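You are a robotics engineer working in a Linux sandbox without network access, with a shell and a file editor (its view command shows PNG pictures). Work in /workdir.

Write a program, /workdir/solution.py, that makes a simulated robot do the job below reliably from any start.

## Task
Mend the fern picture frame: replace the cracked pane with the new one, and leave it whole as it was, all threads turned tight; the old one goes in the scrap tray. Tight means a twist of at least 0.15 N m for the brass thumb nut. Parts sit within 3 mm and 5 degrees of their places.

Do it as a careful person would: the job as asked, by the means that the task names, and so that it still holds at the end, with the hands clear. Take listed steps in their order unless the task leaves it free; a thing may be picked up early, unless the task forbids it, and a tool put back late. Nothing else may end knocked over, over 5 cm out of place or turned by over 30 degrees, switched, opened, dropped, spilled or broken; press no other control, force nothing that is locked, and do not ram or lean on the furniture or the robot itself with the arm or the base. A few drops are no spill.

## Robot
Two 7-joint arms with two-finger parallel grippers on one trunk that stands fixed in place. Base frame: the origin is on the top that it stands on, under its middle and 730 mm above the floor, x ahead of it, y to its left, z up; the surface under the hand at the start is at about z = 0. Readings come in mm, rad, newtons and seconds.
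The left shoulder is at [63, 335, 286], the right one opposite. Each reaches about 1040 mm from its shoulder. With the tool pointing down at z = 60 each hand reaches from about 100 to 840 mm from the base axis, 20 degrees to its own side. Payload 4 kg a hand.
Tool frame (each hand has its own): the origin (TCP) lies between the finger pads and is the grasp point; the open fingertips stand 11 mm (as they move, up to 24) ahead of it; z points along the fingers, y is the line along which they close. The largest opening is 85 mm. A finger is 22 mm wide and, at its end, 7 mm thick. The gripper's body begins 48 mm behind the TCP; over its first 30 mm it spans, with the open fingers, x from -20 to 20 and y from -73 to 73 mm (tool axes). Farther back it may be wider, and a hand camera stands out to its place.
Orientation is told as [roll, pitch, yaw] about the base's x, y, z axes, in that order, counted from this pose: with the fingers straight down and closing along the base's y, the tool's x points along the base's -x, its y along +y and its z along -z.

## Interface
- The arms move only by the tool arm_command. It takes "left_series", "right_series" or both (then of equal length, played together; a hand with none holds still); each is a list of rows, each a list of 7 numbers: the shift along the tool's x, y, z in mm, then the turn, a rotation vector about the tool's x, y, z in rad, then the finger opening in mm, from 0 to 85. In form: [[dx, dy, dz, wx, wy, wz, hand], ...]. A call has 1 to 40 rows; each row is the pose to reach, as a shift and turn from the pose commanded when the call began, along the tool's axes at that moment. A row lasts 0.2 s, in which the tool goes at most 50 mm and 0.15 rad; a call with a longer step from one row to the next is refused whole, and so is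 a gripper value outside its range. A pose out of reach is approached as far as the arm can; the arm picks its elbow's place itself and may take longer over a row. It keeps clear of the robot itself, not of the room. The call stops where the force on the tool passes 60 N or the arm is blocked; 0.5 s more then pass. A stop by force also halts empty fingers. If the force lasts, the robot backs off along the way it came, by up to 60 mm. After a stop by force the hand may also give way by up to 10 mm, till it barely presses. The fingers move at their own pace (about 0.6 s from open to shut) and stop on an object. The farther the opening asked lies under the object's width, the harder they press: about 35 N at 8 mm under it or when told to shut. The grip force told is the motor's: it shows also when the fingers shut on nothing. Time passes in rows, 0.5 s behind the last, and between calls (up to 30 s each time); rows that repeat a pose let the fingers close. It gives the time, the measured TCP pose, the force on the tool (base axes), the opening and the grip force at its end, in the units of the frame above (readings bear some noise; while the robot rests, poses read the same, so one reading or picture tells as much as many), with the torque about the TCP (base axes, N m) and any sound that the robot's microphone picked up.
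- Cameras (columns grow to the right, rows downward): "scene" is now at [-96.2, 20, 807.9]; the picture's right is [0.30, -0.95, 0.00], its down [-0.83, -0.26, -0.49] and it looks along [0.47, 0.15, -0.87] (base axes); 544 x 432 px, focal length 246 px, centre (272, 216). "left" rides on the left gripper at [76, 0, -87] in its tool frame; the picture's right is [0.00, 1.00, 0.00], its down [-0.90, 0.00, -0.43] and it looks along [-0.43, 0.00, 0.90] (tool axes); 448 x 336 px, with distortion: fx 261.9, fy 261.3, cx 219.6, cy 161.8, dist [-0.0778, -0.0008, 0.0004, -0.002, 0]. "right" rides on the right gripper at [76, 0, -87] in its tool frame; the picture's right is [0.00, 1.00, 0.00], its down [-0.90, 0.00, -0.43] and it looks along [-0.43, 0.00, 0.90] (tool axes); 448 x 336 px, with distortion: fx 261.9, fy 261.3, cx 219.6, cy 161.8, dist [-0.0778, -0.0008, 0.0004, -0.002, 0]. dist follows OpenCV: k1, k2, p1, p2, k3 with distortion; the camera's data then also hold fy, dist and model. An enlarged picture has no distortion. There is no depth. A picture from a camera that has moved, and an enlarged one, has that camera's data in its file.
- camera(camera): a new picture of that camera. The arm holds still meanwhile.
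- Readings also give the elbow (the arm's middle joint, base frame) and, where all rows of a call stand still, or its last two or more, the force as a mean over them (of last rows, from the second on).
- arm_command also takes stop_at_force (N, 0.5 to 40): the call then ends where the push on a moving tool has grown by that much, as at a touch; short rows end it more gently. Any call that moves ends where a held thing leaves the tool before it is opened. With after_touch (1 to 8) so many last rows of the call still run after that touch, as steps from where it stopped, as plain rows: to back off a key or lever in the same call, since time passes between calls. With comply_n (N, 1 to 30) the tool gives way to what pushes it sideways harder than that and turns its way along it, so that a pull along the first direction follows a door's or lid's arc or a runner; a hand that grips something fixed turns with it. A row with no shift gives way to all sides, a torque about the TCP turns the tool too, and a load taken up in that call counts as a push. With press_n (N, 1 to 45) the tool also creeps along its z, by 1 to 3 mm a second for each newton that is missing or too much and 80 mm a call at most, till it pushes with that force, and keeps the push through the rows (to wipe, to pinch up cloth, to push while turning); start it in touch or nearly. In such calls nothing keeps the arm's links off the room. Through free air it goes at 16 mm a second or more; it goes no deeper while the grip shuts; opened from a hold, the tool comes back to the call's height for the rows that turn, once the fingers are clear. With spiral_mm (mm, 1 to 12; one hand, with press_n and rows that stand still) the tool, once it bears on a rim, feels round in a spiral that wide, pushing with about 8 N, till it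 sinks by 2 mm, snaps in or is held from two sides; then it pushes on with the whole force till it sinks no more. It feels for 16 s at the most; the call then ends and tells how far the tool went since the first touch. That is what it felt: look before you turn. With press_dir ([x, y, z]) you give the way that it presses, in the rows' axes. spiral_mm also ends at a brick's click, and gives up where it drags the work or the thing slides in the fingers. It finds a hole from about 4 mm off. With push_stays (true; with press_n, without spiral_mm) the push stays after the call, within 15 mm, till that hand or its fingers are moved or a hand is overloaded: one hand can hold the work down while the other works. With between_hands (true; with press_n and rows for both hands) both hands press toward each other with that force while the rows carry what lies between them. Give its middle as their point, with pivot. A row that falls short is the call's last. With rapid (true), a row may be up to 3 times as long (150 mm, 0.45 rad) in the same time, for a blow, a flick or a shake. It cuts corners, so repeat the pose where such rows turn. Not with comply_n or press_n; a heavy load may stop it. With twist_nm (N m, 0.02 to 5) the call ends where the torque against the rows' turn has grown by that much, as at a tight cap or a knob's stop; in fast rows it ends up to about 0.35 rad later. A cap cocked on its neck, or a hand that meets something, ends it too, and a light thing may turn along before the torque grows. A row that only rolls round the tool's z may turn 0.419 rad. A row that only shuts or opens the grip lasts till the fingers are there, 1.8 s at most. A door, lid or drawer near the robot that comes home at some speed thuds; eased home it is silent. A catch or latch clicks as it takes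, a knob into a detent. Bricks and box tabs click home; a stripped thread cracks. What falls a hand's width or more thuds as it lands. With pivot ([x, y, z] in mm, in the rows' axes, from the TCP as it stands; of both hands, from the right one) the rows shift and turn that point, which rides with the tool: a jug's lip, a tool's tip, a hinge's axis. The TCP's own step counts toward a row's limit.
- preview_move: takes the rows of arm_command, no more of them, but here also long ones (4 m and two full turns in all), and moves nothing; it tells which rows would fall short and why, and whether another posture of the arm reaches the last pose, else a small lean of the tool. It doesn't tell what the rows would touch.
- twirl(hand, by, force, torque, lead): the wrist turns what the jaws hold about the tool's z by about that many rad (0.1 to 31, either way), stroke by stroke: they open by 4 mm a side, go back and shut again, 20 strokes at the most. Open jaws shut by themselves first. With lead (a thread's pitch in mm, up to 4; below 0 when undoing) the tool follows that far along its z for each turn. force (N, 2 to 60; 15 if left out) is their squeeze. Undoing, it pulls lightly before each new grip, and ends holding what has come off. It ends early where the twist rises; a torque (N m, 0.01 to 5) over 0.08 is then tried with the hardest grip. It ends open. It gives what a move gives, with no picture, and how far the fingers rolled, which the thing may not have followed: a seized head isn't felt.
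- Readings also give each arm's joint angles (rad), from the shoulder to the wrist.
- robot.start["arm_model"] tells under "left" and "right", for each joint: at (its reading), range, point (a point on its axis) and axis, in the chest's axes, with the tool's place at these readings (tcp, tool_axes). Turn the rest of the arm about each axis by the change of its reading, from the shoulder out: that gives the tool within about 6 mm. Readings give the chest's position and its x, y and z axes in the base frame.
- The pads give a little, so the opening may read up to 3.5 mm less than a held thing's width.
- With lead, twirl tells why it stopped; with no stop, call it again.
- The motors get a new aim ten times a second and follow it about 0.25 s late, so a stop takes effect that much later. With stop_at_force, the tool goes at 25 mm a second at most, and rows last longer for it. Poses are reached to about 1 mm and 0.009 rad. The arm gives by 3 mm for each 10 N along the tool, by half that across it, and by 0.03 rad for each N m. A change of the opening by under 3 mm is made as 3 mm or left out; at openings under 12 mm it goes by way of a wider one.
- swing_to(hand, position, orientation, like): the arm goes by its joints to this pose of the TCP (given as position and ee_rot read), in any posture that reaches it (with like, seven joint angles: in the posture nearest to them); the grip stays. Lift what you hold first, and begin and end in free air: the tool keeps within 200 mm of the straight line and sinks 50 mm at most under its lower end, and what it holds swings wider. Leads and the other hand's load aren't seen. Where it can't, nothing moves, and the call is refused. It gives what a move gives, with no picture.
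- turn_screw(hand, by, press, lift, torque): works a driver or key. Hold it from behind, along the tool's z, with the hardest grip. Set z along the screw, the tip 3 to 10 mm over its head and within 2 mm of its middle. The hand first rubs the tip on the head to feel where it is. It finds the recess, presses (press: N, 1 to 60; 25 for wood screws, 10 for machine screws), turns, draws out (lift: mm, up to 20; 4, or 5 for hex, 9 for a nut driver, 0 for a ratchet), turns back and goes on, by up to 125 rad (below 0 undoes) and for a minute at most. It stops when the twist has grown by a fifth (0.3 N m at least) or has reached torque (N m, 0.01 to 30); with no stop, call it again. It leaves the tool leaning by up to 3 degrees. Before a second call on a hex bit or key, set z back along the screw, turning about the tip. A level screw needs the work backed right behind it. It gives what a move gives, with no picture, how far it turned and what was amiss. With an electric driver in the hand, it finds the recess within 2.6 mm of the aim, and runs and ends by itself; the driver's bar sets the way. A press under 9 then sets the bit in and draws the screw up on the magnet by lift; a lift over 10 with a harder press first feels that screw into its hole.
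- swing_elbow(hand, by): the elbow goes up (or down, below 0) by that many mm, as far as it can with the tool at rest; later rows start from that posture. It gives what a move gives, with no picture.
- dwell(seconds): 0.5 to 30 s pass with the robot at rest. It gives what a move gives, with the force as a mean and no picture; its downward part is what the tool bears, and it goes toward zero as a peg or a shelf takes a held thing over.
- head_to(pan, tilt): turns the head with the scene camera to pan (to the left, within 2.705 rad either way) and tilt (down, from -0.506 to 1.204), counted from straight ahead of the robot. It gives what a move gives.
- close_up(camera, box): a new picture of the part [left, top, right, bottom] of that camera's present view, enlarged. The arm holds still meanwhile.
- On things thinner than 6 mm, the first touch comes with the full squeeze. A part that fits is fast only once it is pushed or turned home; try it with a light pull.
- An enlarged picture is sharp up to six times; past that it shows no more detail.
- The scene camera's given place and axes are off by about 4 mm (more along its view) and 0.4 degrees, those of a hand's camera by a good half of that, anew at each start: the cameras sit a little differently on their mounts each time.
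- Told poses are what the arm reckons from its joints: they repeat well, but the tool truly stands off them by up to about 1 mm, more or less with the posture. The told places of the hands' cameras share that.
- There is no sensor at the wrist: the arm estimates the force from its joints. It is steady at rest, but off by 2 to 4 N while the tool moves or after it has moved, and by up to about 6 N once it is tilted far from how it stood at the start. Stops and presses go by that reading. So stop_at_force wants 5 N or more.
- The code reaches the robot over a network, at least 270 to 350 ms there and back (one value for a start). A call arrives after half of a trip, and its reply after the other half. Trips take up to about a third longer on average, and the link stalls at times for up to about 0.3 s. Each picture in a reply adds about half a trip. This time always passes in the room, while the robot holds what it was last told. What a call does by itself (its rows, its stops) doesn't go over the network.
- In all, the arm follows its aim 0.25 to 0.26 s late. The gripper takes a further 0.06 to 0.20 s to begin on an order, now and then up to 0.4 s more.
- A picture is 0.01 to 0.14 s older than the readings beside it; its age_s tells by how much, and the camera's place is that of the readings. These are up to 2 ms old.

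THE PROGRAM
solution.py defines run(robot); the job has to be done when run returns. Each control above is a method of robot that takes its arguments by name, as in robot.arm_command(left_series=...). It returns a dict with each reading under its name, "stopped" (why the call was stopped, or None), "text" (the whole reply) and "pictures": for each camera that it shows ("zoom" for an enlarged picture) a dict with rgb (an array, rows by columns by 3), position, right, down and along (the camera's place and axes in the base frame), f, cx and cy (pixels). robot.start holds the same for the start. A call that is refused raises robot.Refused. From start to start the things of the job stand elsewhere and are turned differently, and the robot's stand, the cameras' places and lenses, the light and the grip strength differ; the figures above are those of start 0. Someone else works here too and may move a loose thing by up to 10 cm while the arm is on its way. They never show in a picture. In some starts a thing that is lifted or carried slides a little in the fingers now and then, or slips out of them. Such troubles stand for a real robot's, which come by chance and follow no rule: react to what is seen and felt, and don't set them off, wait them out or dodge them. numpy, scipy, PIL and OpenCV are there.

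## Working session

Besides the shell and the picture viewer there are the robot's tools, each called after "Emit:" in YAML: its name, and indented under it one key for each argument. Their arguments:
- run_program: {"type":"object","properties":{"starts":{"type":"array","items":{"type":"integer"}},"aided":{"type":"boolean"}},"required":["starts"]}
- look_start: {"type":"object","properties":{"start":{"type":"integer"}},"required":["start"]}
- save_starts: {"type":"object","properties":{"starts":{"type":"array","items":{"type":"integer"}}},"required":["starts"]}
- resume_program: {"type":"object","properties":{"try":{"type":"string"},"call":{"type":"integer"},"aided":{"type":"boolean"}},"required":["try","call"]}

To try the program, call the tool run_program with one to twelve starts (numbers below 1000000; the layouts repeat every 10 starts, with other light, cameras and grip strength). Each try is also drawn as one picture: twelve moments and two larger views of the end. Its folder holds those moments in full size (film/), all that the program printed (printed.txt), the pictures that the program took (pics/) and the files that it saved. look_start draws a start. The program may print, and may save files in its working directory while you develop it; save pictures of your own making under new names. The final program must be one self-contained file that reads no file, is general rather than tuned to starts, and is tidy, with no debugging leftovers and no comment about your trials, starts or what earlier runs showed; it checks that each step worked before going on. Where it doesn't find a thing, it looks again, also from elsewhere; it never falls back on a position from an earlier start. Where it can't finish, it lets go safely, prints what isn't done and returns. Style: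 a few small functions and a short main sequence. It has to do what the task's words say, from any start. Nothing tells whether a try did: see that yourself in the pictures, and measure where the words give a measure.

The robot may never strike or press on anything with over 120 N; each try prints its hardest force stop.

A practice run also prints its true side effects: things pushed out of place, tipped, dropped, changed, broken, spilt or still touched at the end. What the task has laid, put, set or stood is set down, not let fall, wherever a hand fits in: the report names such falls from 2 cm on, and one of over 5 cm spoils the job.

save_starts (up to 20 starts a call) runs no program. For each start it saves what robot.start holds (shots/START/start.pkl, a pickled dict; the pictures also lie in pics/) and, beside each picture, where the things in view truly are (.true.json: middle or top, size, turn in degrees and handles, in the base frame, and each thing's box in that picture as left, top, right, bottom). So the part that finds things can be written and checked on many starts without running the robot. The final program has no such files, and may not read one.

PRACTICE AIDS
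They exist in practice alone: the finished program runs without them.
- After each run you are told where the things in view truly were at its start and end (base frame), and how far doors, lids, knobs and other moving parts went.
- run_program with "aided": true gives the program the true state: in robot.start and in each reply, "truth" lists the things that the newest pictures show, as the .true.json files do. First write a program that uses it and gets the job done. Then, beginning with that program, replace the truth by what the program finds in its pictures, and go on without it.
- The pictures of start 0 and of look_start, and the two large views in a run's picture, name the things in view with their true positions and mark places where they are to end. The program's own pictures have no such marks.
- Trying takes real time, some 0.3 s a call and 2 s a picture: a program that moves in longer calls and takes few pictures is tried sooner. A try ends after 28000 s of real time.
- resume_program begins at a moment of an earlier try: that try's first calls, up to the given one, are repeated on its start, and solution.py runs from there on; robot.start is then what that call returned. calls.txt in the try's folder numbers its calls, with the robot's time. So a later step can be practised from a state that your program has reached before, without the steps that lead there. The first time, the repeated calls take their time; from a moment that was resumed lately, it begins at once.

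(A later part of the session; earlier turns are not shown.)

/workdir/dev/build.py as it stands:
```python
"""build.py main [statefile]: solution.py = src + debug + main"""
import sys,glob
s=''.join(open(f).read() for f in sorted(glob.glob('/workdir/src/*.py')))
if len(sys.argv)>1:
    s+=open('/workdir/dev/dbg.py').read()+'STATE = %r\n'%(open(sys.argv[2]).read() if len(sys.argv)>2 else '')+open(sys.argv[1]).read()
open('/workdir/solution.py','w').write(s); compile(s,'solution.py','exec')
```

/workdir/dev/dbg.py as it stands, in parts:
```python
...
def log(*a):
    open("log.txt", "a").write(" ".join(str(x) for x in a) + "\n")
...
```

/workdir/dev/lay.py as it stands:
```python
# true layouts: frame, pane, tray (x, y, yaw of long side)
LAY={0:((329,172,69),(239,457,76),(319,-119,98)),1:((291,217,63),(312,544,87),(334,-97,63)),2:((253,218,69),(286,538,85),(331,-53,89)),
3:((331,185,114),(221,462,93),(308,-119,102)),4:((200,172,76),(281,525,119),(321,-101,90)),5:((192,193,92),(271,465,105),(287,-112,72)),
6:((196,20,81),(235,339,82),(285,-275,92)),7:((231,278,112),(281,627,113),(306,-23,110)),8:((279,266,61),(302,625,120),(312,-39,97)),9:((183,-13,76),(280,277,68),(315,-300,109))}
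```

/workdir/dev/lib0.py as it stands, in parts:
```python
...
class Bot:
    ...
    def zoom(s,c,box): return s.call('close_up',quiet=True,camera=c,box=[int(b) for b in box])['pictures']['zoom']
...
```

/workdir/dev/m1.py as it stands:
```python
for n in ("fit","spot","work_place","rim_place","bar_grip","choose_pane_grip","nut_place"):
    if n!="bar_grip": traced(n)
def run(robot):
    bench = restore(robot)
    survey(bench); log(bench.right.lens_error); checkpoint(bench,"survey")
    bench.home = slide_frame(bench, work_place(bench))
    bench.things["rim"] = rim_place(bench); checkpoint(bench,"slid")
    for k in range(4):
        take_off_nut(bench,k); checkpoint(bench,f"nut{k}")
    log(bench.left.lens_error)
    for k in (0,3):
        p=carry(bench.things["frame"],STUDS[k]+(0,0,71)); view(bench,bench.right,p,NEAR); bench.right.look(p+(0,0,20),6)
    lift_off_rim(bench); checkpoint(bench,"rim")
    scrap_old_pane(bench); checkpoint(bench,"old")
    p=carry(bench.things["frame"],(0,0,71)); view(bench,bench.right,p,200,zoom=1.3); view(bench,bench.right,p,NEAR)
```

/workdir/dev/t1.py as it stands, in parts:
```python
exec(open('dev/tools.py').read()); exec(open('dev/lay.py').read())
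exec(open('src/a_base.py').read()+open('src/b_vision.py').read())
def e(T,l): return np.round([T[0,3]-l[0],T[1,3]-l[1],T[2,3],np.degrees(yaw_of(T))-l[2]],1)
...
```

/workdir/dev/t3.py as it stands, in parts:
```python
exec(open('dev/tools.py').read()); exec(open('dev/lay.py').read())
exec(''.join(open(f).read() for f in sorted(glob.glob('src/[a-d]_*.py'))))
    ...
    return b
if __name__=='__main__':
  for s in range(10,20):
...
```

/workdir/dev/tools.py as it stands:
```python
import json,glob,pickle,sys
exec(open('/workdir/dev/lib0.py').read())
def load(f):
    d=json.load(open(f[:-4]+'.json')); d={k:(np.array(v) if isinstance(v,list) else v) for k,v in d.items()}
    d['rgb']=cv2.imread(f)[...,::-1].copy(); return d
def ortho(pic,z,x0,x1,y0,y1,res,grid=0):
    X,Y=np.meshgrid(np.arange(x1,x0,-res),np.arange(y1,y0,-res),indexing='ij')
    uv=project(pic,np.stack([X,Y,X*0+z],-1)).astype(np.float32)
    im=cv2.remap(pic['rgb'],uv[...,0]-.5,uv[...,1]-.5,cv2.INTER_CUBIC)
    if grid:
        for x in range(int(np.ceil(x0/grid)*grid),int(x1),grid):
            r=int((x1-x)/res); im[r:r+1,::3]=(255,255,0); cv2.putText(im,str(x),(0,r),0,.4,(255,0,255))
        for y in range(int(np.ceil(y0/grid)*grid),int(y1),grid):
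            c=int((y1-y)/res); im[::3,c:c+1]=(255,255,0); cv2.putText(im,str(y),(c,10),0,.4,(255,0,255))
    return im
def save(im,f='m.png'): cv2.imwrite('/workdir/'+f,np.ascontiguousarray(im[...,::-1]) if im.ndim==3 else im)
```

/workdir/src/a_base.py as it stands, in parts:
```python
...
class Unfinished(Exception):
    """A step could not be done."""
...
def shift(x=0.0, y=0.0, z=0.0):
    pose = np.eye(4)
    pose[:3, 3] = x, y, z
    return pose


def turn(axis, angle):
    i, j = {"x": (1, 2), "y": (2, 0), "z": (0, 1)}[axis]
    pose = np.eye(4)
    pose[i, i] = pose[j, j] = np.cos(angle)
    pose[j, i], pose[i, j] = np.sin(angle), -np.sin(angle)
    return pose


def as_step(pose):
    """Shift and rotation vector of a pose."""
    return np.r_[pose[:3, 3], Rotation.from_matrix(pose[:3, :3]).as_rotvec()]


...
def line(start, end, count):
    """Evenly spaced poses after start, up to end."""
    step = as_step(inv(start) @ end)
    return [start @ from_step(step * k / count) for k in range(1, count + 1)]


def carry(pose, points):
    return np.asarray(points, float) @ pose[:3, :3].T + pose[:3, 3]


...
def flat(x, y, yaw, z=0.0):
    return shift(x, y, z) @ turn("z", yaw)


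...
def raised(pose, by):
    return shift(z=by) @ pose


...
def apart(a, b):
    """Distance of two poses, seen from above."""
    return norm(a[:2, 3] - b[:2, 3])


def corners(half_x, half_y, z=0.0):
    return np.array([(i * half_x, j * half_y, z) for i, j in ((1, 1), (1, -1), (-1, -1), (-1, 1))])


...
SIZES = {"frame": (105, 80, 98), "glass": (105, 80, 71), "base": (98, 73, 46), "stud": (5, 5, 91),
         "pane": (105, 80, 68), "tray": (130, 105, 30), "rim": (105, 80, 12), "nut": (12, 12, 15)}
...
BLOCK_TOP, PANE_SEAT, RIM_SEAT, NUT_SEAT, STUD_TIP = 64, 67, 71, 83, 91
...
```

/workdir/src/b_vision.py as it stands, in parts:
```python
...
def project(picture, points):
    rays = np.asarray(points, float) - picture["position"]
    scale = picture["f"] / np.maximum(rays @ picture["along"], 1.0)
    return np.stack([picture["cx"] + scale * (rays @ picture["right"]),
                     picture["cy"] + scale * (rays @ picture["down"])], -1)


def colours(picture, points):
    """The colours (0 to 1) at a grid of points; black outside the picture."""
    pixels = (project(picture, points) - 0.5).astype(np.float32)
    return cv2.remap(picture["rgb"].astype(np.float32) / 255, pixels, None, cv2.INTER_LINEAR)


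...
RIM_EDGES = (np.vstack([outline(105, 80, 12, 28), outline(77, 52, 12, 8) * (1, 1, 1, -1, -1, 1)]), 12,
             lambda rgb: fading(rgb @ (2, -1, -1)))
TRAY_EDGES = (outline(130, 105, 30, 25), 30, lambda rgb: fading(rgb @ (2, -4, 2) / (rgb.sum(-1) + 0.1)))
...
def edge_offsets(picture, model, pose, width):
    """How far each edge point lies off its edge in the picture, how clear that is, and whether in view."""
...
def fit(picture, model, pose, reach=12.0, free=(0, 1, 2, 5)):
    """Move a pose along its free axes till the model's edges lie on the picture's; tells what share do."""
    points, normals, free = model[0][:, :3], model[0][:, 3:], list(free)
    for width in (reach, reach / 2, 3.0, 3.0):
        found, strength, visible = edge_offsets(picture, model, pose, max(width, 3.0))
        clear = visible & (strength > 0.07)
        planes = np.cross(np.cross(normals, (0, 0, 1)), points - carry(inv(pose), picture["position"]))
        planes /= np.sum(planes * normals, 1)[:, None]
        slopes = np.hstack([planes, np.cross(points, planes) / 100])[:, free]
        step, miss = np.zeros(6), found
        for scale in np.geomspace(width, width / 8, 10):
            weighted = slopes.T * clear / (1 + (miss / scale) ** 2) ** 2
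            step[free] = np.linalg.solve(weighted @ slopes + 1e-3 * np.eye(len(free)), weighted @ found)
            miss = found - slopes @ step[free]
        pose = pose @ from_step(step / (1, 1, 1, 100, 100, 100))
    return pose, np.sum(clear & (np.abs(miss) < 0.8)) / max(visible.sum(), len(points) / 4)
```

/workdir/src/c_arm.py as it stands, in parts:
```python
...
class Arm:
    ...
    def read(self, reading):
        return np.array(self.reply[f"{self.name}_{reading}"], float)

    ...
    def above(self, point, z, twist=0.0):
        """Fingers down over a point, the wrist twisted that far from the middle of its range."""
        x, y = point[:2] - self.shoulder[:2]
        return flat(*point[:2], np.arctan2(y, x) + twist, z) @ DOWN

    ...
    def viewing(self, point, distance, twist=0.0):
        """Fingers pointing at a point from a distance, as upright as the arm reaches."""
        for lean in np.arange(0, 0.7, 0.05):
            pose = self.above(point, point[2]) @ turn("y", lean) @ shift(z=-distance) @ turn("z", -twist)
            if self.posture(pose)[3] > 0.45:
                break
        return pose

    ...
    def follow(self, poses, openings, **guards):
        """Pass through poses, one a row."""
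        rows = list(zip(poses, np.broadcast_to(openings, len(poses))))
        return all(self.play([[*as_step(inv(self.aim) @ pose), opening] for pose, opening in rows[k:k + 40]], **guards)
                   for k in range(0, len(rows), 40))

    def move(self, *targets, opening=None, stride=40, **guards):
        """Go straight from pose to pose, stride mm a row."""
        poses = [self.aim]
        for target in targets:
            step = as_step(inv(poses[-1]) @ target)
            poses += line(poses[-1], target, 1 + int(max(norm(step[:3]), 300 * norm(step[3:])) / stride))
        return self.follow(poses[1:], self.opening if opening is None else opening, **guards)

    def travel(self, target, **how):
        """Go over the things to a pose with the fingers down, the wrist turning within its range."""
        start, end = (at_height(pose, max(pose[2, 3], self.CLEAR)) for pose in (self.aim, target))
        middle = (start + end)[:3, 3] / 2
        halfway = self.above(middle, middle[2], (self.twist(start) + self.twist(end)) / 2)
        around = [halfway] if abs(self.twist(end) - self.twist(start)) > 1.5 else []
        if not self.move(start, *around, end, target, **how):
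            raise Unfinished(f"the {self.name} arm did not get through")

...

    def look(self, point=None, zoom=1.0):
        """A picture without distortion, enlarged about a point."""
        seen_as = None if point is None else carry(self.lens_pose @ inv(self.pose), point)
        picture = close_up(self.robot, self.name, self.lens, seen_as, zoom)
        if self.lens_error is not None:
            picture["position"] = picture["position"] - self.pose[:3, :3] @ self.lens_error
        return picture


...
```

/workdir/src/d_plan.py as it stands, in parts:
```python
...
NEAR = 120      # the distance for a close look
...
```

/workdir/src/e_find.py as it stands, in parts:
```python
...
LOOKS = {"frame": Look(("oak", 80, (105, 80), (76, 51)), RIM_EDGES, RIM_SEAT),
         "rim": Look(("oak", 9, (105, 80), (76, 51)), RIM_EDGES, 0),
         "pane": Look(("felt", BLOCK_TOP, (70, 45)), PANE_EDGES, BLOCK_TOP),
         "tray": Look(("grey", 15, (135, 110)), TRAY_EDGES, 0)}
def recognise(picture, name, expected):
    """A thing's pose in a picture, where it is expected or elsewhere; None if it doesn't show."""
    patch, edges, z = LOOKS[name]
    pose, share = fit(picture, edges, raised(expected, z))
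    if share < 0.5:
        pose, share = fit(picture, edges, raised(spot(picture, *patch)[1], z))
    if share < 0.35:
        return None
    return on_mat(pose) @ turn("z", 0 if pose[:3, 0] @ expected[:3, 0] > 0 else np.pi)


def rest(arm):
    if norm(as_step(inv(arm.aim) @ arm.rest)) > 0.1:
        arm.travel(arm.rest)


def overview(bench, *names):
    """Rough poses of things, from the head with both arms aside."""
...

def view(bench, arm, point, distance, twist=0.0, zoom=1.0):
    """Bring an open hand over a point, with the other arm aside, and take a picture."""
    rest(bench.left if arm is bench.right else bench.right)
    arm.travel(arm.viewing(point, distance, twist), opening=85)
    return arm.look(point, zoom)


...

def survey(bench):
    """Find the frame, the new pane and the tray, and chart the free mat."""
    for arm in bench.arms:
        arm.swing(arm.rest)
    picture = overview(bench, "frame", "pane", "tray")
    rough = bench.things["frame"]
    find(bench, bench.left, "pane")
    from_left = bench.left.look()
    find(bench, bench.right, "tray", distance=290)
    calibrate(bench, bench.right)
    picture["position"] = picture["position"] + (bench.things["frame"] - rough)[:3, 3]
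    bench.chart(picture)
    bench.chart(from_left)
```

Emit:
run_program:
  starts: [10,11,14,17]

```text
start 10: the program crashed; ended at 68 s after 33 calls; force stops 0; side effects: none; picture: runs/008_start10/film.png
truly, at the start (base frame, mm): fern picture middle [329.0, 172.0, 46.0], turned -111.0 degrees; new pane middle [239.0, 457.0, 66.0], turned -104.0 degrees; oak rim middle [329.0, 172.0, 77.0], turned -111.0 degrees; brass thumb nut middle [301.0, 276.0, 90.0], turned -111.0 degrees; brass thumb nut middle [239.0, 112.0, 90.0], turned -111.0 degrees; brass thumb nut middle [419.0, 232.0, 90.0], turned -111.0 degrees; brass thumb nut middle [357.0, 67.0, 90.0], turned -111.0 degrees; cracked pane middle [329.0, 172.0, 69.0], turned -111.0 degrees; scrap top [319.0, -119.0, 4.0], turned -82.0 degrees; glazing leaflet middle [603.0, -83.0, 133.0], turned -93.0 degrees; easel leaflet middle [637.0, 431.0, 133.0], turned -90.0 degrees; scrap tray middle [319.0, -119.0, 15.0], turned -82.0 degrees; felted block middle [239.0, 457.0, 32.0], turned -104.0 degrees
truly, at the end (base frame, mm): fern picture middle [329.0, 172.0, 46.0], turned -111.0 degrees; new pane middle [239.0, 457.0, 66.0], turned -104.0 degrees; oak rim middle [329.0, 172.0, 77.0], turned -111.0 degrees; brass thumb nut middle [301.0, 276.0, 90.0], turned -111.0 degrees; brass thumb nut middle [239.0, 112.0, 90.0], turned -111.0 degrees; brass thumb nut middle [419.0, 232.0, 90.0], turned -111.0 degrees; brass thumb nut middle [357.0, 67.0, 90.0], turned -111.0 degrees; cracked pane middle [329.0, 172.0, 69.0], turned -111.0 degrees; scrap top [319.0, -119.0, 4.0], turned -82.0 degrees; red team shirt middle [316.0, -389.0, 35.0], its own corners (two of the hem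, then the upper outer ends) [[236.0, -383.0, 2.0], [315.0, -363.0, 1.0], [334.0, -487.0, 1.0], [256.0, -316.0, 3.0]], the middle of its top edge [408.0, -441.0, 2.0], 18% lying open; label feeder middle [209.0, 761.0, 38.0], turned -90.0 degrees; scrap tray middle [319.0, -119.0, 15.0], turned -82.0 degrees; glazing leaflet middle [603.0, -83.0, 133.0], turned -93.0 degrees
Traceback (most recent call last):
  File "solution.py", line 800, in run
    survey(bench); log(bench.right.lens_error); checkpoint(bench,"survey")
    ~~~~~~^^^^^^^
  File "solution.py", line 614, in survey
    find(bench, bench.right, "tray", distance=290)
    ~~~~^^^^^^^^^^^^^^^^^^^^^^^^^^^^^^^^^^^^^^^^^^
  File "solution.py", line 592, in find
    raise Unfinished(f"can't make out the {name}")
<run_path>.Unfinished: can't make out the tray

start 11: the program crashed; ended at 66 s after 33 calls; force stops 0; side effects: none; picture: runs/008_start11/film.png
truly, at the start (base frame, mm): fern picture middle [291.0, 217.0, 46.0], turned -117.0 degrees; new pane middle [312.0, 544.0, 66.0], turned -93.0 degrees; oak rim middle [291.0, 217.0, 77.0], turned -117.0 degrees; brass thumb nut middle [275.0, 324.0, 90.0], turned -117.0 degrees; brass thumb nut middle [195.0, 168.0, 90.0], turned -117.0 degrees; brass thumb nut middle [387.0, 267.0, 90.0], turned -117.0 degrees; brass thumb nut middle [307.0, 110.0, 90.0], turned -117.0 degrees; cracked pane middle [291.0, 217.0, 69.0], turned -117.0 degrees; scrap top [334.0, -97.0, 4.0], turned -117.0 degrees; easel leaflet middle [637.0, 431.0, 133.0], turned -90.0 degrees; scrap tray middle [334.0, -97.0, 15.0], turned -117.0 degrees; glazing leaflet middle [631.0, -40.0, 133.0], turned -89.0 degrees; felted block middle [312.0, 544.0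, 32.0], turned -93.0 degrees
truly, at the end (base frame, mm): fern picture middle [291.0, 217.0, 46.0], turned -117.0 degrees; new pane middle [312.0, 544.0, 66.0], turned -93.0 degrees; oak rim middle [291.0, 217.0, 77.0], turned -117.0 degrees; brass thumb nut middle [275.0, 324.0, 90.0], turned -117.0 degrees; brass thumb nut middle [195.0, 168.0, 90.0], turned -117.0 degrees; brass thumb nut middle [387.0, 267.0, 90.0], turned -117.0 degrees; brass thumb nut middle [307.0, 110.0, 90.0], turned -117.0 degrees; cracked pane middle [291.0, 217.0, 69.0], turned -117.0 degrees; scrap top [334.0, -97.0, 4.0], turned -117.0 degrees; shipping label middle [183.0, 761.0, 75.0], turned -90.0 degrees; red team shirt middle [316.0, -389.0, 35.0], its own corners (two of the hem, then the upper outer ends) [[236.0, -383.0, 2.0], [315.0, -363.0, 1.0], [334.0, -487.0, 1.0], [256.0, -316.0, 3.0]], the middle of its top edge [408.0, -441.0, 2.0], 18% lying open; scrap tray middle [334.0, -97.0, 15.0], turned -117.0 degrees
Traceback (most recent call last):
  File "solution.py", line 800, in run
    survey(bench); log(bench.right.lens_error); checkpoint(bench,"survey")
    ~~~~~~^^^^^^^
  File "solution.py", line 614, in survey
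    find(bench, bench.right, "tray", distance=290)
    ~~~~^^^^^^^^^^^^^^^^^^^^^^^^^^^^^^^^^^^^^^^^^^
  File "solution.py", line 592, in find
    raise Unfinished(f"can't make out the {name}")
<run_path>.Unfinished: can't make out the tray

start 14: the program crashed; ended at 68 s after 33 calls; force stops 0; side effects: none; picture: runs/008_start14/film.png
truly, at the start (base frame, mm): fern picture middle [200.0, 172.0, 46.0], turned -104.0 degrees; new pane middle [281.0, 525.0, 66.0], turned -61.0 degrees; oak rim middle [200.0, 172.0, 77.0], turned -104.0 degrees; brass thumb nut middle [159.0, 272.0, 90.0], turned -104.0 degrees; brass thumb nut middle [118.0, 101.0, 90.0], turned -104.0 degrees; brass thumb nut middle [282.0, 242.0, 90.0], turned -104.0 degrees; brass thumb nut middle [240.0, 71.0, 90.0], turned -104.0 degrees; cracked pane middle [200.0, 172.0, 69.0], turned -104.0 degrees; scrap top [321.0, -101.0, 4.0], turned -90.0 degrees; felted block middle [281.0, 525.0, 32.0], turned -61.0 degrees; scrap tray middle [321.0, -101.0, 15.0], turned -90.0 degrees; easel leaflet middle [637.0, 431.0, 133.0], turned -90.0 degrees; glazing leaflet middle [586.0, -143.0, 133.0], turned -77.0 degrees; shipping label middle [183.0, 761.0, 75.0], turned -90.0 degrees; label feeder middle [209.0, 761.0, 38.0], turned -90.0 degrees
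truly, at the end (base frame, mm): fern picture middle [200.0, 172.0, 46.0], turned -104.0 degrees; new pane middle [281.0, 525.0, 66.0], turned -61.0 degrees; oak rim middle [200.0, 172.0, 77.0], turned -104.0 degrees; brass thumb nut middle [159.0, 272.0, 90.0], turned -104.0 degrees; brass thumb nut middle [118.0, 101.0, 90.0], turned -104.0 degrees; brass thumb nut middle [282.0, 242.0, 90.0], turned -104.0 degrees; brass thumb nut middle [240.0, 71.0, 90.0], turned -104.0 degrees; cracked pane middle [200.0, 172.0, 69.0], turned -104.0 degrees; scrap top [321.0, -101.0, 4.0], turned -90.0 degrees; red team shirt middle [316.0, -389.0, 35.0], its own corners (two of the hem, then the upper outer ends) [[236.0, -383.0, 2.0], [315.0, -363.0, 1.0], [334.0, -487.0, 1.0], [256.0, -316.0, 3.0]], the middle of its top edge [408.0, -441.0, 2.0], 18% lying open; label feeder middle [209.0, 761.0, 38.0], turned -90.0 degrees; glazing leaflet middle [586.0, -143.0, 133.0], turned -77.0 degrees; scrap tray middle [321.0, -101.0, 15.0], turned -90.0 degrees
Traceback (most recent call last):
  File "solution.py", line 800, in run
    survey(bench); log(bench.right.lens_error); checkpoint(bench,"survey")
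    ~~~~~~^^^^^^^
  File "solution.py", line 614, in survey
    find(bench, bench.right, "tray", distance=290)
    ~~~~^^^^^^^^^^^^^^^^^^^^^^^^^^^^^^^^^^^^^^^^^^
  File "solution.py", line 592, in find
    raise Unfinished(f"can't make out the {name}")
<run_path>.Unfinished: can't make out the tray

start 17: the program crashed; ended at 72 s after 35 calls; force stops 0; side effects: none; picture: runs/008_start17/film.png
truly, at the start (base frame, mm): fern picture middle [231.0, 278.0, 46.0], turned -68.0 degrees; new pane middle [281.0, 627.0, 66.0], turned -67.0 degrees; oak rim middle [231.0, 278.0, 77.0], turned -68.0 degrees; brass thumb nut middle [140.0, 336.0, 90.0], turned -68.0 degrees; brass thumb nut middle [205.0, 172.0, 90.0], turned -68.0 degrees; brass thumb nut middle [322.0, 219.0, 90.0], turned -68.0 degrees; cracked pane middle [231.0, 278.0, 69.0], turned -68.0 degrees; scrap top [306.0, -23.0, 4.0], turned -70.0 degrees; red team shirt middle [316.0, -289.0, 35.0], its own corners (two of the hem, then the upper outer ends) [[236.0, -283.0, 2.0], [315.0, -263.0, 1.0], [334.0, -387.0, 1.0], [256.0, -216.0, 3.0]], the middle of its top edge [409.0, -341.0, 2.0], 18% lying open; easel leaflet middle [637.0, 531.0, 133.0], turned -90.0 degrees; felted block middle [281.0, 627.0, 32.0], turned -67.0 degrees; glazing leaflet middle [573.0, 55.0, 133.0], turned -90.0 degrees; scrap tray middle [306.0, -23.0, 15.0], turned -70.0 degrees
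truly, at the end (base frame, mm): fern picture middle [231.0, 278.0, 46.0], turned -68.0 degrees; new pane middle [281.0, 627.0, 66.0], turned -67.0 degrees; oak rim middle [231.0, 278.0, 77.0], turned -68.0 degrees; brass thumb nut middle [140.0, 336.0, 90.0], turned -68.0 degrees; brass thumb nut middle [205.0, 172.0, 90.0], turned -68.0 degrees; brass thumb nut middle [256.0, 383.0, 90.0], turned -68.0 degrees; brass thumb nut middle [322.0, 219.0, 90.0], turned -68.0 degrees; cracked pane middle [231.0, 278.0, 69.0], turned -68.0 degrees; scrap top [306.0, -23.0, 4.0], turned -70.0 degrees; red team shirt middle [316.0, -289.0, 35.0], its own corners (two of the hem, then the upper outer ends) [[236.0, -283.0, 2.0], [315.0, -263.0, 1.0], [334.0, -387.0, 1.0], [256.0, -216.0, 3.0]], the middle of its top edge [409.0, -341.0, 2.0], 18% lying open; shipping label middle [183.0, 861.0, 75.0], turned -90.0 degrees; felted block middle [281.0, 627.0, 32.0], turned -67.0 degrees
Traceback (most recent call last):
  File "solution.py", line 800, in run
    survey(bench); log(bench.right.lens_error); checkpoint(bench,"survey")
    ~~~~~~^^^^^^^
  File "solution.py", line 614, in survey
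    find(bench, bench.right, "tray", distance=290)
    ~~~~^^^^^^^^^^^^^^^^^^^^^^^^^^^^^^^^^^^^^^^^^^
  File "solution.py", line 592, in find
    raise Unfinished(f"can't make out the {name}")
<run_path>.Unfinished: can't make out the tray
```

```bash
cd /workdir; head -24 runs/008_start10/log.txt | cut -c1-200; cat > dev/t6.py <<'EOF'
exec(open('dev/tools.py').read()); exec(open('dev/lay.py').read())
exec(''.join(open(f).read() for f in sorted(glob.glob('src/*.py'))))
def strips(pic,model,pose,w=8,dz=0):
    E=model[0]; P=E[:,None,:3]+np.linspace(-w,w,81)[:,None]*E[:,None,3:]+(0,0,dz)
    im=(colours(pic,carry(pose,P))*255).astype(np.uint8).transpose(1,0,2).repeat(3,1); im[40,::6]=(255,0,255); return im
if __name__=='__main__':
  ims=[]
  for s in (10,11,14,17):
    pic=load(sorted(glob.glob(f'runs/008_start{s}/pics/*zoom.png'))[-1]); L=LAY[s%10][2]; T=flat(L[0],L[1],np.radians(L[2]))
    st=np.vstack([strips(pic,TRAY_EDGES,T,12),strips(pic,TRAY_EDGES,T,12,-30)])
    ims.append(np.hstack([cv2.resize(pic['rgb'],(216,162),interpolation=cv2.INTER_AREA),st]))
  save(np.vstack(ims))
EOF
python dev/t6.py
```

```text
1 swing l 0 t 8.9 [59.9,680.1,399.9] [-1.3,0.6,0.3] [0.04,-0.03,0.06] 85.2 0.1 [-1.5  0.1  0.1  1.5 -0.   1.6  0. ]  
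2 swing r 0 t 17.0 [379.7,-300.0,399.8] [0.6,0.8,0.4] [-0.09,0.15,-0.12] 85.2 0.0 [ 0.1  0.   0.1  1.5 -0.   1.6  0. ]  
3 head_to 
4 camera scene
   > spot oak 0.9970929 [320. 172.   0.   0.   0.  69.]
   > spot felt 0.97407424 [232. 456.   0.   0.   0.  78.]
   > spot grey 1.2264574 [ 316. -124.    0.    0.    0.   99.]
5 arm_c l 10 t 23.1 [232.1,455.6,263.4] [0.6,-0.3,0.8] [0.14,0.11,0.1] 85.2 0.1 [-1.2 -0.2 -0.5  2.2 -0.1  1.2  0.2]  
6 close_up left
   > fit [237.54 455.6   65.65   0.     0.    76.02] 0.94
7 close_up left
8 arm_c l 10 t 26.9 [59.8,679.9,400.0] [-1.5,0.4,0.1] [0.07,-0.12,-0.04] 85.2 0.1 [-1.5  0.1  0.   1.5 -0.   1.6  0. ]  
9 arm_c r 8 t 29.3 [316.0,-124.1,289.9] [-0.9,-0.2,1.2] [0.11,-0.19,-0.08] 85.2 0.1 [ 0.4  0.1 -0.3  1.8  0.   1.2 -0. ]  
10 close_up right
   > fit [ 316.93 -117.41   -3.63    0.      0.     97.64] 0.08
   > spot grey 1.1865162 [ 316. -120.    0.    0.    0.   99.]
   > fit [ 316.94 -117.41   -3.63    0.      0.     97.62] 0.09
11 arm_c r 8 t 32.9 [380.1,-300.1,399.8] [-0.5,1.1,0.0] [-0.28,-0.07,-0.11] 85.2 0.0 [0.1 0.  0.  1.5 0.  1.6 0. ]  
12 head_to 
13 camera scene
   > spot grey 1.2281096 [ 316. -124.    0.    0.    0.   99.]
14 arm_c r 8 t 37.7 [316.0,-123.8,290.1] [-0.2,0.1,1.0] [0.02,-0.05,-0.11] 85.2 0.0 [ 0.4  0.1 -0.3  1.8  0.   1.2 -0. ]  
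15 close_up right
   > fit [ 316.93 -117.46   -3.16    0.      0.     97.7 ] 0.1
```

View /workdir/m.png

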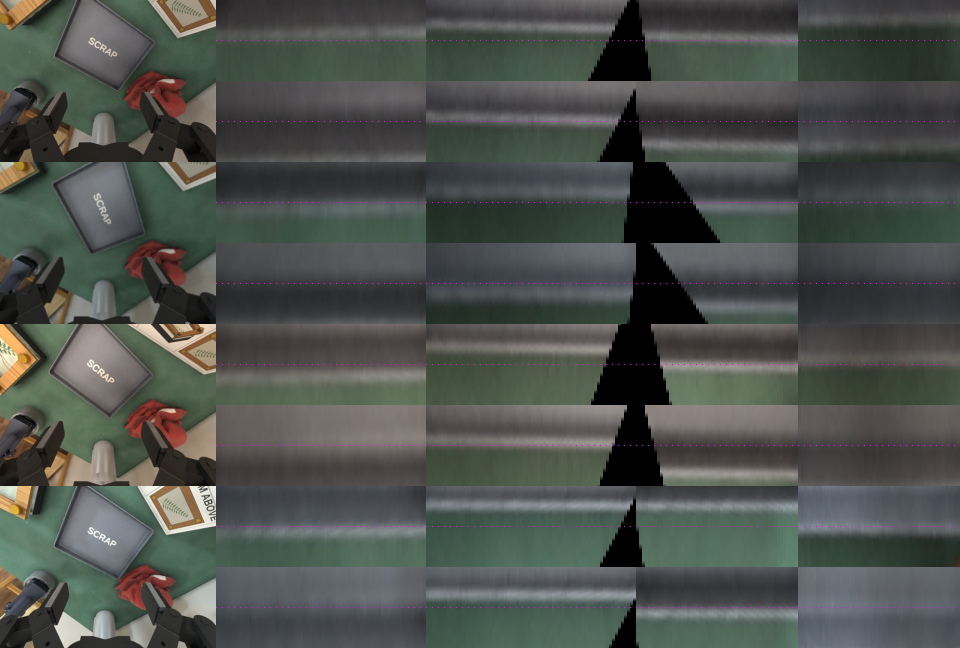

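```bash
cd /workdir; python - <<'EOF'
def sub(p,*pairs):
    s=open(p).read()
    for a,b in pairs:
        assert a in s,(p,a); s=s.replace(a,b)
    open(p,'w').write(s)
open('dev/ed.py','w').write('''def sub(p,*pairs):
    s=open(p).read()
    for a,b in pairs:
        assert a in s,(p,a); s=s.replace(a,b)
    open(p,'w').write(s)
def between(p,a,b,new):
    s=open(p).read(); i=s.index(a); j=s.index(b,i) if b else len(s)
    open(p,'w').write(s[:i]+new+s[j:])
''')
exec(open('dev/ed.py').read())
sub('src/b_vision.py',('''    for width in (reach, reach / 2, 3.0, 3.0):
        found, strength, visible = edge_offsets(picture, model, pose, max(width, 3.0))
''','''    pixel = max(norm(pose[:3, 3] - picture["position"]) / picture["f"], 0.4)
    for width in np.maximum((reach, reach / 2, 0, 0), 6 * pixel):
        found, strength, visible = edge_offsets(picture, model, pose, width)
'''),("np.abs(miss) < 0.8","np.abs(miss) < 1.2 * pixel"))
between('src/c_arm.py','    def look(',None,'''    def look(self, points=None):
        """A picture without distortion, enlarged as far as it still holds these points."""
        seen_as = None if points is None else carry(self.lens_pose @ inv(self.pose), points)
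        picture = close_up(self.robot, self.name, self.lens, seen_as)
        if self.lens_error is not None:
            picture["position"] = picture["position"] - self.pose[:3, :3] @ self.lens_error
        return picture


def close_up(robot, camera, whole, points):
    size = np.array(whole["rgb"].shape[1::-1])
    pixels = np.clip([(0, 0), size] if points is None else project(whole, points), 0, size)
    half = size * max(*np.ptp(pixels, axis=0) / size, 1 / 6) / 2
    middle = np.clip((pixels.min(0) + pixels.max(0)) / 2, half, size - half)
    box = np.r_[middle - half, middle + half].round().astype(int).tolist()
    return robot.close_up(camera=camera, box=box)["pictures"]["zoom"]
''')
sub('src/c_arm.py',('''            pose = self.above(point, point[2]) @ turn("y", lean) @ shift(z=-distance) @ turn("z", -twist)
''','''            pose = (self.above(point, point[2]) @ turn("y", lean) @ turn("z", -twist)
                    @ shift(max(0.3 * distance - 40, 0), 0, -distance))
'''),("Fingers pointing at a point from a distance, as upright as the arm reaches.","The pose for looking down on a point from a distance, as upright as the arm reaches."))
between('src/e_find.py','def view(','def survey(','''def view(bench, arm, point, distance, twist=0.0, shown=None):
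    """Bring an open hand over a point, with the other arm aside, and take a picture."""
    rest(bench.left if arm is bench.right else bench.right)
    arm.travel(arm.viewing(point, distance, twist), opening=85)
    return arm.look(shown)


def find(bench, arm, name, point=(0, 0, 0), distance=220, twist=0.0):
    """A thing's pose, seen from over one of its points. Follows the thing if it has been moved."""
    half_x, half_y, _ = SIZES[name]
    for _ in range(5):
        expected = raised(bench.things[name], LOOKS[name].z)
        shown = carry(expected, corners(half_x + 20, half_y + 20, 10))
        pose = recognise(view(bench, arm, carry(expected, point), distance, twist, shown), name, expected)
        if pose is None:
            overview(bench, name)
            continue
        bench.things[name] = pose
        if apart(pose, expected) < 25:
            return pose
    raise Unfinished(f"can't make out the {name}")


def calibrate(bench, arm):
    """Learn how far the hand camera sits off its told place, from two opposite views of the rim."""
    rim = raised(find(bench, arm, "frame"), RIM_SEAT)
    slopes, seen = [], []
    for twist in (np.pi / 2, -np.pi / 2):
        pose, _ = fit(view(bench, arm, rim[:3, 3], NEAR, twist), RIM_EDGES, rim)
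        slopes.append(np.hstack([arm.pose[:3, :3], np.eye(3, 2)]))
        seen.append(pose[:3, 3] - rim[:3, 3])
    arm.lens_error = np.linalg.lstsq(np.vstack(slopes), np.hstack(seen), rcond=None)[0][:3]


''')
sub('src/e_find.py',("fit(picture, edges, raised(expected, z))","fit(picture, edges, expected)"))
# open only once clear of the things
sub('src/c_arm.py',('''        if not self.move(start, *around, end, target, **how):
''','''        low = self.aim[2, 3] < self.CLEAR - 1
        if (low and not self.move(start, stride=20)) or not self.move(*around, end, target, **how):
'''),('''            step = as_step(inv(poses[-1]) @ target)
            poses += line(poses[-1], target, 1 + int(max(norm(step[:3]), 300 * norm(step[3:])) / stride))
        return self.follow(poses[1:], ''','''            step = as_step(inv(poses[-1]) @ target)
            poses += line(poses[-1], target, int(0.999 + max(norm(step[:3]), 300 * norm(step[3:])) / stride))
        return self.follow(poses[1:] or poses, '''))
sub('dev/m1.py',("def run(robot):\n","def run(robot):\n    try: main(robot)\n    except Exception as e: log(traceback.format_exc()); print(repr(e))\ndef main(robot):\n"))
EOF
python dev/build.py dev/m1.py
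```

```text
(no output)
```

Emit:
run_program:
  starts: [10,14,17]

```text
start 10: the program ran to its end; ended at 181 s after 55 calls; force stops 0; side effects: none; picture: runs/009_start10/film.png
truly, at the start (base frame, mm): fern picture middle [329.0, 172.0, 46.0], turned -111.0 degrees; new pane middle [239.0, 457.0, 66.0], turned -104.0 degrees; oak rim middle [329.0, 172.0, 77.0], turned -111.0 degrees; brass thumb nut middle [301.0, 276.0, 90.0], turned -111.0 degrees; brass thumb nut middle [239.0, 112.0, 90.0], turned -111.0 degrees; brass thumb nut middle [419.0, 232.0, 90.0], turned -111.0 degrees; brass thumb nut middle [357.0, 67.0, 90.0], turned -111.0 degrees; cracked pane middle [329.0, 172.0, 69.0], turned -111.0 degrees; scrap top [319.0, -119.0, 4.0], turned -82.0 degrees; glazing leaflet middle [603.0, -83.0, 133.0], turned -93.0 degrees; easel leaflet middle [637.0, 431.0, 133.0], turned -90.0 degrees; scrap tray middle [319.0, -119.0, 15.0], turned -82.0 degrees; felted block middle [239.0, 457.0, 32.0], turned -104.0 degrees
truly, at the end (base frame, mm): fern picture middle [342.0, 179.0, 46.0], turned -103.0 degrees; new pane middle [239.0, 457.0, 66.0], turned -104.0 degrees; oak rim middle [342.0, 179.0, 77.0], turned -103.0 degrees; brass thumb nut middle [231.0, 270.0, 8.0], turned 43.0 degrees; brass thumb nut middle [261.0, 107.0, 90.0], turned -103.0 degrees; brass thumb nut middle [423.0, 251.0, 90.0], turned -103.0 degrees; brass thumb nut middle [384.0, 79.0, 90.0], turned -103.0 degrees; cracked pane middle [342.0, 179.0, 69.0], turned -103.0 degrees; scrap top [319.0, -119.0, 4.0], turned -82.0 degrees; felted block middle [239.0, 457.0, 32.0], turned -104.0 degrees; label feeder middle [209.0, 761.0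, 38.0], turned -90.0 degrees; scrap tray middle [319.0, -119.0, 15.0], turned -82.0 degrees; easel leaflet middle [637.0, 431.0, 133.0], turned -90.0 degrees
TypeError('Arm.look() takes from 1 to 2 positional arguments but 3 were given')

start 14: the program ran to its end; ended at 199 s after 55 calls; force stops 0; side effects: none; picture: runs/009_start14/film.png
truly, at the start (base frame, mm): fern picture middle [200.0, 172.0, 46.0], turned -104.0 degrees; new pane middle [281.0, 525.0, 66.0], turned -61.0 degrees; oak rim middle [200.0, 172.0, 77.0], turned -104.0 degrees; brass thumb nut middle [159.0, 272.0, 90.0], turned -104.0 degrees; brass thumb nut middle [118.0, 101.0, 90.0], turned -104.0 degrees; brass thumb nut middle [282.0, 242.0, 90.0], turned -104.0 degrees; brass thumb nut middle [240.0, 71.0, 90.0], turned -104.0 degrees; cracked pane middle [200.0, 172.0, 69.0], turned -104.0 degrees; scrap top [321.0, -101.0, 4.0], turned -90.0 degrees; felted block middle [281.0, 525.0, 32.0], turned -61.0 degrees; scrap tray middle [321.0, -101.0, 15.0], turned -90.0 degrees; easel leaflet middle [637.0, 431.0, 133.0], turned -90.0 degrees; glazing leaflet middle [586.0, -143.0, 133.0], turned -77.0 degrees; shipping label middle [183.0, 761.0, 75.0], turned -90.0 degrees; label feeder middle [209.0, 761.0, 38.0], turned -90.0 degrees
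truly, at the end (base frame, mm): fern picture middle [295.0, 215.0, 46.0], turned -93.0 degrees; new pane middle [281.0, 525.0, 66.0], turned -61.0 degrees; oak rim middle [295.0, 215.0, 77.0], turned -93.0 degrees; brass thumb nut middle [430.0, 250.0, 8.0], turned -109.0 degrees; brass thumb nut middle [228.0, 130.0, 90.0], turned -93.0 degrees; brass thumb nut middle [362.0, 300.0, 90.0], turned -93.0 degrees; brass thumb nut middle [354.0, 124.0, 90.0], turned -93.0 degrees; cracked pane middle [295.0, 215.0, 69.0], turned -93.0 degrees; scrap top [321.0, -101.0, 4.0], turned -90.0 degrees; easel leaflet middle [637.0, 431.0, 133.0], turned -90.0 degrees; felted block middle [281.0, 525.0, 32.0], turned -61.0 degrees; scrap tray middle [321.0, -101.0, 15.0], turned -90.0 degrees; label feeder middle [209.0, 761.0, 38.0], turned -90.0 degrees; glazing leaflet middle [586.0, -143.0, 133.0], turned -77.0 degrees
TypeError('Arm.look() takes from 1 to 2 positional arguments but 3 were given')

start 17: the program ran to its end; ended at 198 s after 62 calls; force stops 0; side effects: none; picture: runs/009_start17/film.png
truly, at the start (base frame, mm): fern picture middle [231.0, 278.0, 46.0], turned -68.0 degrees; new pane middle [281.0, 627.0, 66.0], turned -67.0 degrees; oak rim middle [231.0, 278.0, 77.0], turned -68.0 degrees; brass thumb nut middle [140.0, 336.0, 90.0], turned -68.0 degrees; brass thumb nut middle [205.0, 172.0, 90.0], turned -68.0 degrees; brass thumb nut middle [322.0, 219.0, 90.0], turned -68.0 degrees; cracked pane middle [231.0, 278.0, 69.0], turned -68.0 degrees; scrap top [306.0, -23.0, 4.0], turned -70.0 degrees; red team shirt middle [316.0, -289.0, 35.0], its own corners (two of the hem, then the upper outer ends) [[236.0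, -283.0, 2.0], [315.0, -263.0, 1.0], [334.0, -387.0, 1.0], [256.0, -216.0, 3.0]], the middle of its top edge [409.0, -341.0, 2.0], 18% lying open; easel leaflet middle [637.0, 531.0, 133.0], turned -90.0 degrees; felted block middle [281.0, 627.0, 32.0], turned -67.0 degrees; glazing leaflet middle [573.0, 55.0, 133.0], turned -90.0 degrees; scrap tray middle [306.0, -23.0, 15.0], turned -70.0 degrees
truly, at the end (base frame, mm): fern picture middle [313.0, 292.0, 46.0], turned -107.0 degrees; new pane middle [281.0, 627.0, 66.0], turned -67.0 degrees; oak rim middle [313.0, 292.0, 77.0], turned -107.0 degrees; brass thumb nut middle [370.0, 440.0, 8.0], turned -1.0 degrees; brass thumb nut middle [227.0, 225.0, 90.0], turned -107.0 degrees; brass thumb nut middle [399.0, 358.0, 90.0], turned -107.0 degrees; brass thumb nut middle [348.0, 189.0, 90.0], turned -107.0 degrees; cracked pane middle [313.0, 292.0, 69.0], turned -107.0 degrees; scrap top [306.0, -23.0, 4.0], turned -70.0 degrees; felted block middle [281.0, 627.0, 32.0], turned -67.0 degrees; easel leaflet middle [637.0, 531.0, 133.0], turned -90.0 degrees; red team shirt middle [316.0, -289.0, 35.0], its own corners (two of the hem, then the upper outer ends) [[236.0, -283.0, 2.0], [315.0, -263.0, 1.0], [334.0, -387.0, 1.0], [256.0, -216.0, 3.0]], the middle of its top edge [409.0, -341.0, 2.0], 18% lying open; glazing leaflet middle [573.0, 55.0, 133.0], turned -90.0 degrees
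TypeError('Arm.look() takes from 1 to 2 positional arguments but 3 were given')
```

```bash
cd /workdir; sed -n '8,100p' runs/009_start14/log.txt | grep -v close_up | cut -c1-170 | awk 'NR<36 || NR>46'
```

```text
5 arm_c l 8 t 22.3 [299.0,541.8,284.7] [0.2,1.0,-1.6] [0.09,-0.02,-0.12] 85.2 0.0 [-1.1  0.1 -0.4  1.9  0.   1.2 -0. ]  
   > fit [278.44 527.33  63.1    0.     0.   119.42] 1.0
8 arm_c l 8 t 25.9 [59.2,680.3,400.3] [1.0,-0.3,0.5] [0.13,0.11,-0.11] 85.2 0.0 [-1.5  0.1  0.1  1.5 -0.   1.6  0. ]  
9 arm_c r 7 t 28.3 [355.8,-80.7,289.5] [0.6,-1.1,-0.7] [0.17,-0.06,-0.07] 85.2 0.1 [ 0.6  0.2 -0.2  1.7  0.   1.3 -0. ]  
   > fit [317.58 -99.72   4.6    0.     0.    89.75] 1.0
11 arm_c r 8 t 31.5 [202.7,193.3,291.4] [-0.6,0.2,-0.9] [-0.05,-0.16,-0.11] 85.2 0.0 [ 1.1  0.6 -0.4  1.1  0.2  1.5 -0.1]  
   > fit [195.82 171.01  74.52   0.     0.    76.4 ] 1.0
13 arm_c r 12 t 35.5 [195.7,171.2,191.2] [-0.1,-0.3,-1.1] [0.06,-0.14,0.0] 85.2 0.0 [ 0.9  0.7 -0.7  1.4  0.5  1.2  1.2]  
   > fit [199.33 168.97  74.38   0.     0.    76.38] 1.0
15 arm_c r 24 t 41.9 [195.6,170.6,190.6] [0.8,-0.2,-0.5] [-0.02,0.09,-0.22] 85.2 0.1 [ 1.3  0.6  0.1  1.4 -0.   1.1 -1.5]  
   > fit [198.21 173.94  74.7    0.     0.    76.37] 0.92
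[-1.19 -2.25 -3.54]
=== checkpoint survey after call 16
   > work_place [300.82 216.01   0.     0.     0.    86.4 ]
17 arm_c r 14 t 49.6 [234.6,161.8,190.7] [-0.6,-0.1,-2.2] [-0.07,-0.06,-0.13] 85.2 0.1 [ 1.   0.6 -0.4  1.4  0.2  1.2 -0. ]  
   > fit [198.46 171.25  70.97   0.     0.    76.4 ] 0.99
19 arm_c r 2 t 51.9 [262.5,155.8,126.7] [0.2,-0.2,0.7] [-0.04,-0.05,-0.13] 43.6 0.0 [ 1.   0.7 -0.3  1.5  0.2  1.  -0. ]  
20 arm_c r 6 stop_at_force=12 t 54.1 [262.7,155.5,96.6] [0.4,-0.5,-0.1] [0.07,-0.04,0.04] 43.6 0.0 [ 1.   0.8 -0.3  1.5  0.3  0.9 -0. ]  
21 arm_c r 1 t 55.3 [263.2,155.4,97.0] [0.6,-0.9,0.4] [0.2,-0.17,0.19] 28.1 31.9 [ 1.   0.8 -0.3  1.5  0.3  0.9 -0. ]  
22 arm_c r 20 t 60.2 [360.6,211.8,96.6] [-7.2,-3.3,0.9] [-0.28,-0.17,0.13] 28.1 31.3 [ 0.9  1.  -0.3  1.1  0.3  1.2  0.3]  
23 arm_c r 1 t 61.9 [360.5,211.8,96.6] [-0.8,-0.9,-0.9] [0.02,-0.23,-0.05] 44.4 0.0 [ 0.9  1.  -0.3  1.1  0.3  1.2  0.3]  
24 arm_c r 4 t 63.6 [366.3,211.7,160.9] [-1.0,-0.2,-1.4] [-0.01,-0.21,-0.14] 44.4 0.0 [ 0.9  0.9 -0.4  1.   0.3  1.3  0.3]  
25 arm_c r 2 t 65.3 [340.7,213.0,191.6] [1.0,0.2,-0.9] [-0.04,0.16,-0.25] 85.2 0.1 [ 0.9  0.8 -0.4  1.   0.3  1.4  0.3]  
   > fit [293.9  214.76  71.09   0.     0.    87.34] 0.98
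   > rim_place [120.   130.     0.     0.     0.   102.34]
=== checkpoint slid after call 26
27 arm_c r 18 t 76.2 [235.1,305.6,191.2] [1.2,-1.4,-0.5] [0.17,-0.02,-0.04] 85.2 0.1 [ 1.3  1.   0.1  0.7 -0.1  1.5 -2. ]  
   > fit [294.35 214.56  71.22   0.     0.    87.39] 1.0
29 arm_c r 2 t 78.7 [235.3,305.0,134.5] [0.4,-0.7,0.0] [0.04,0.05,-0.01] 35.6 0.0 [ 1.3  1.   0.1  0.8 -0.1  1.3 -2. ]  
30 arm_c r 5 stop_at_force=12 t 80.5 [235.5,305.1,109.4] [0.2,-1.5,1.5] [0.2,-0.06,0.12] 35.6 0.1 [ 1.3  1.   0.1  0.8 -0.1  1.3 -2. ]  
31 arm_c r 14 t 86.2 [235.6,305.0,111.6] [0.8,-0.1,-6.6] [0.07,0.06,-0.04] 22.4 32.1 [ 1.   1.2 -1.   0.8  0.9  1.5  1.7]  
32 arm_c r 12 t 91.2 [234.9,305.0,110.2] [1.0,-0.3,1.0] [0.12,0.04,-0.01] 32.0 0.0 [ 1.6  1.1  1.   0.9 -0.9  1.5 -1.7]  
33 arm_c r 14 t 96.9 [235.7,305.0,112.5] [0.5,0.6,-8.0] [-0.03,-0.02,-0.17] 22.0 32.8 [ 1.   1.1 -0.9  0.8  0.8  1.4  1.7]  
34 arm_c r 12 t 102.1 [235.3,305.1,111.0] [0.1,-0.5,-1.1] [0.09,0.07,-0.1] 32.0 0.0 [ 1.6  1.1  1.   0.9 -0.8  1.5 -1.7]  
35 arm_c r 14 t 107.7 [235.9,305.1,113.3] [0.7,0.0,-8.9] [0.05,0.02,-0.19] 22.8 31.9 [ 1.   1.2 -0.9  0.8  0.8  1.4  1.7]  
47 arm_c r 14 t 172.3 [235.8,305.3,117.3] [0.2,-0.9,-9.2] [0.14,0.04,-0.11] 22.8 26.9 [ 1.   1.2 -0.9  0.8  0.8  1.4  1.7]  
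48 arm_c r 12 t 177.5 [235.3,305.0,115.6] [-0.6,-0.9,-0.7] [0.14,-0.11,0.01] 32.0 0.1 [ 1.6  1.1  0.9  0.9 -0.8  1.4 -1.7]  
49 arm_c r 14 t 183.0 [235.0,305.3,121.0] [0.7,0.2,-2.1] [-0.09,0.05,-0.19] 22.8 32.3 [ 1.   1.1 -0.9  0.8  0.8  1.4  1.7]  
50 arm_c r 5 stop_at_force=8 t 184.9 [235.5,305.1,141.4] [1.0,0.0,-1.5] [-0.01,0.12,-0.23] 22.8 32.2 [ 1.   1.1 -0.9  0.8  0.8  1.5  1.7]  
   > nut_place [430. 250.   0.]
51 arm_c r 1 t 186.5 [234.5,305.3,160.2] [0.9,-0.2,-1.3] [-0.05,0.12,-0.16] 22.8 32.8 [ 1.1  1.1 -0.9  0.7  0.8  1.5  1.8]  
52 arm_c r 37 t 194.7 [430.3,250.4,39.7] [-0.3,-0.3,-0.3] [-0.08,-0.13,-0.12] 22.8 32.2 [ 0.9  1.2 -0.4  0.7  0.4  1.3 -0.9]  
53 arm_c r 3 t 196.2 [429.7,249.7,27.6] [0.5,0.1,0.3] [-0.07,0.04,-0.07] 22.8 32.6 [ 0.9  1.2 -0.4  0.7  0.4  1.3 -1. ]  
54 arm_c r 1 t 197.7 [429.7,249.7,27.5] [0.7,0.2,0.3] [-0.06,0.03,-0.08] 36.4 0.0 [ 0.9  1.2 -0.4  0.7  0.4  1.3 -1. ]  
55 arm_c r 3 t 199.2 [429.7,249.6,120.2] [-0.2,1.1,-1.0] [-0.19,-0.1,-0.14] 36.4 0.0 [ 0.9  1.1 -0.4  0.6  0.4  1.5 -0.9]  
Traceback (most recent call last):
  File "solution.py", line 804, in run
    try: main(robot)
         ~~~~^^^^^^^
  File "solution.py", line 812, in main
    take_off_nut(bench,k); checkpoint(bench,f"nut{k}")
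    ~~~~~~~~~~~~^^^^^^^^^
  File "solution.py", line 700, in take_off_nut
    arm.look(place, 3)
    ~~~~~~~~^^^^^^^^^^
TypeError: Arm.look() takes from 1 to 2 positional arguments but 3 were given
```

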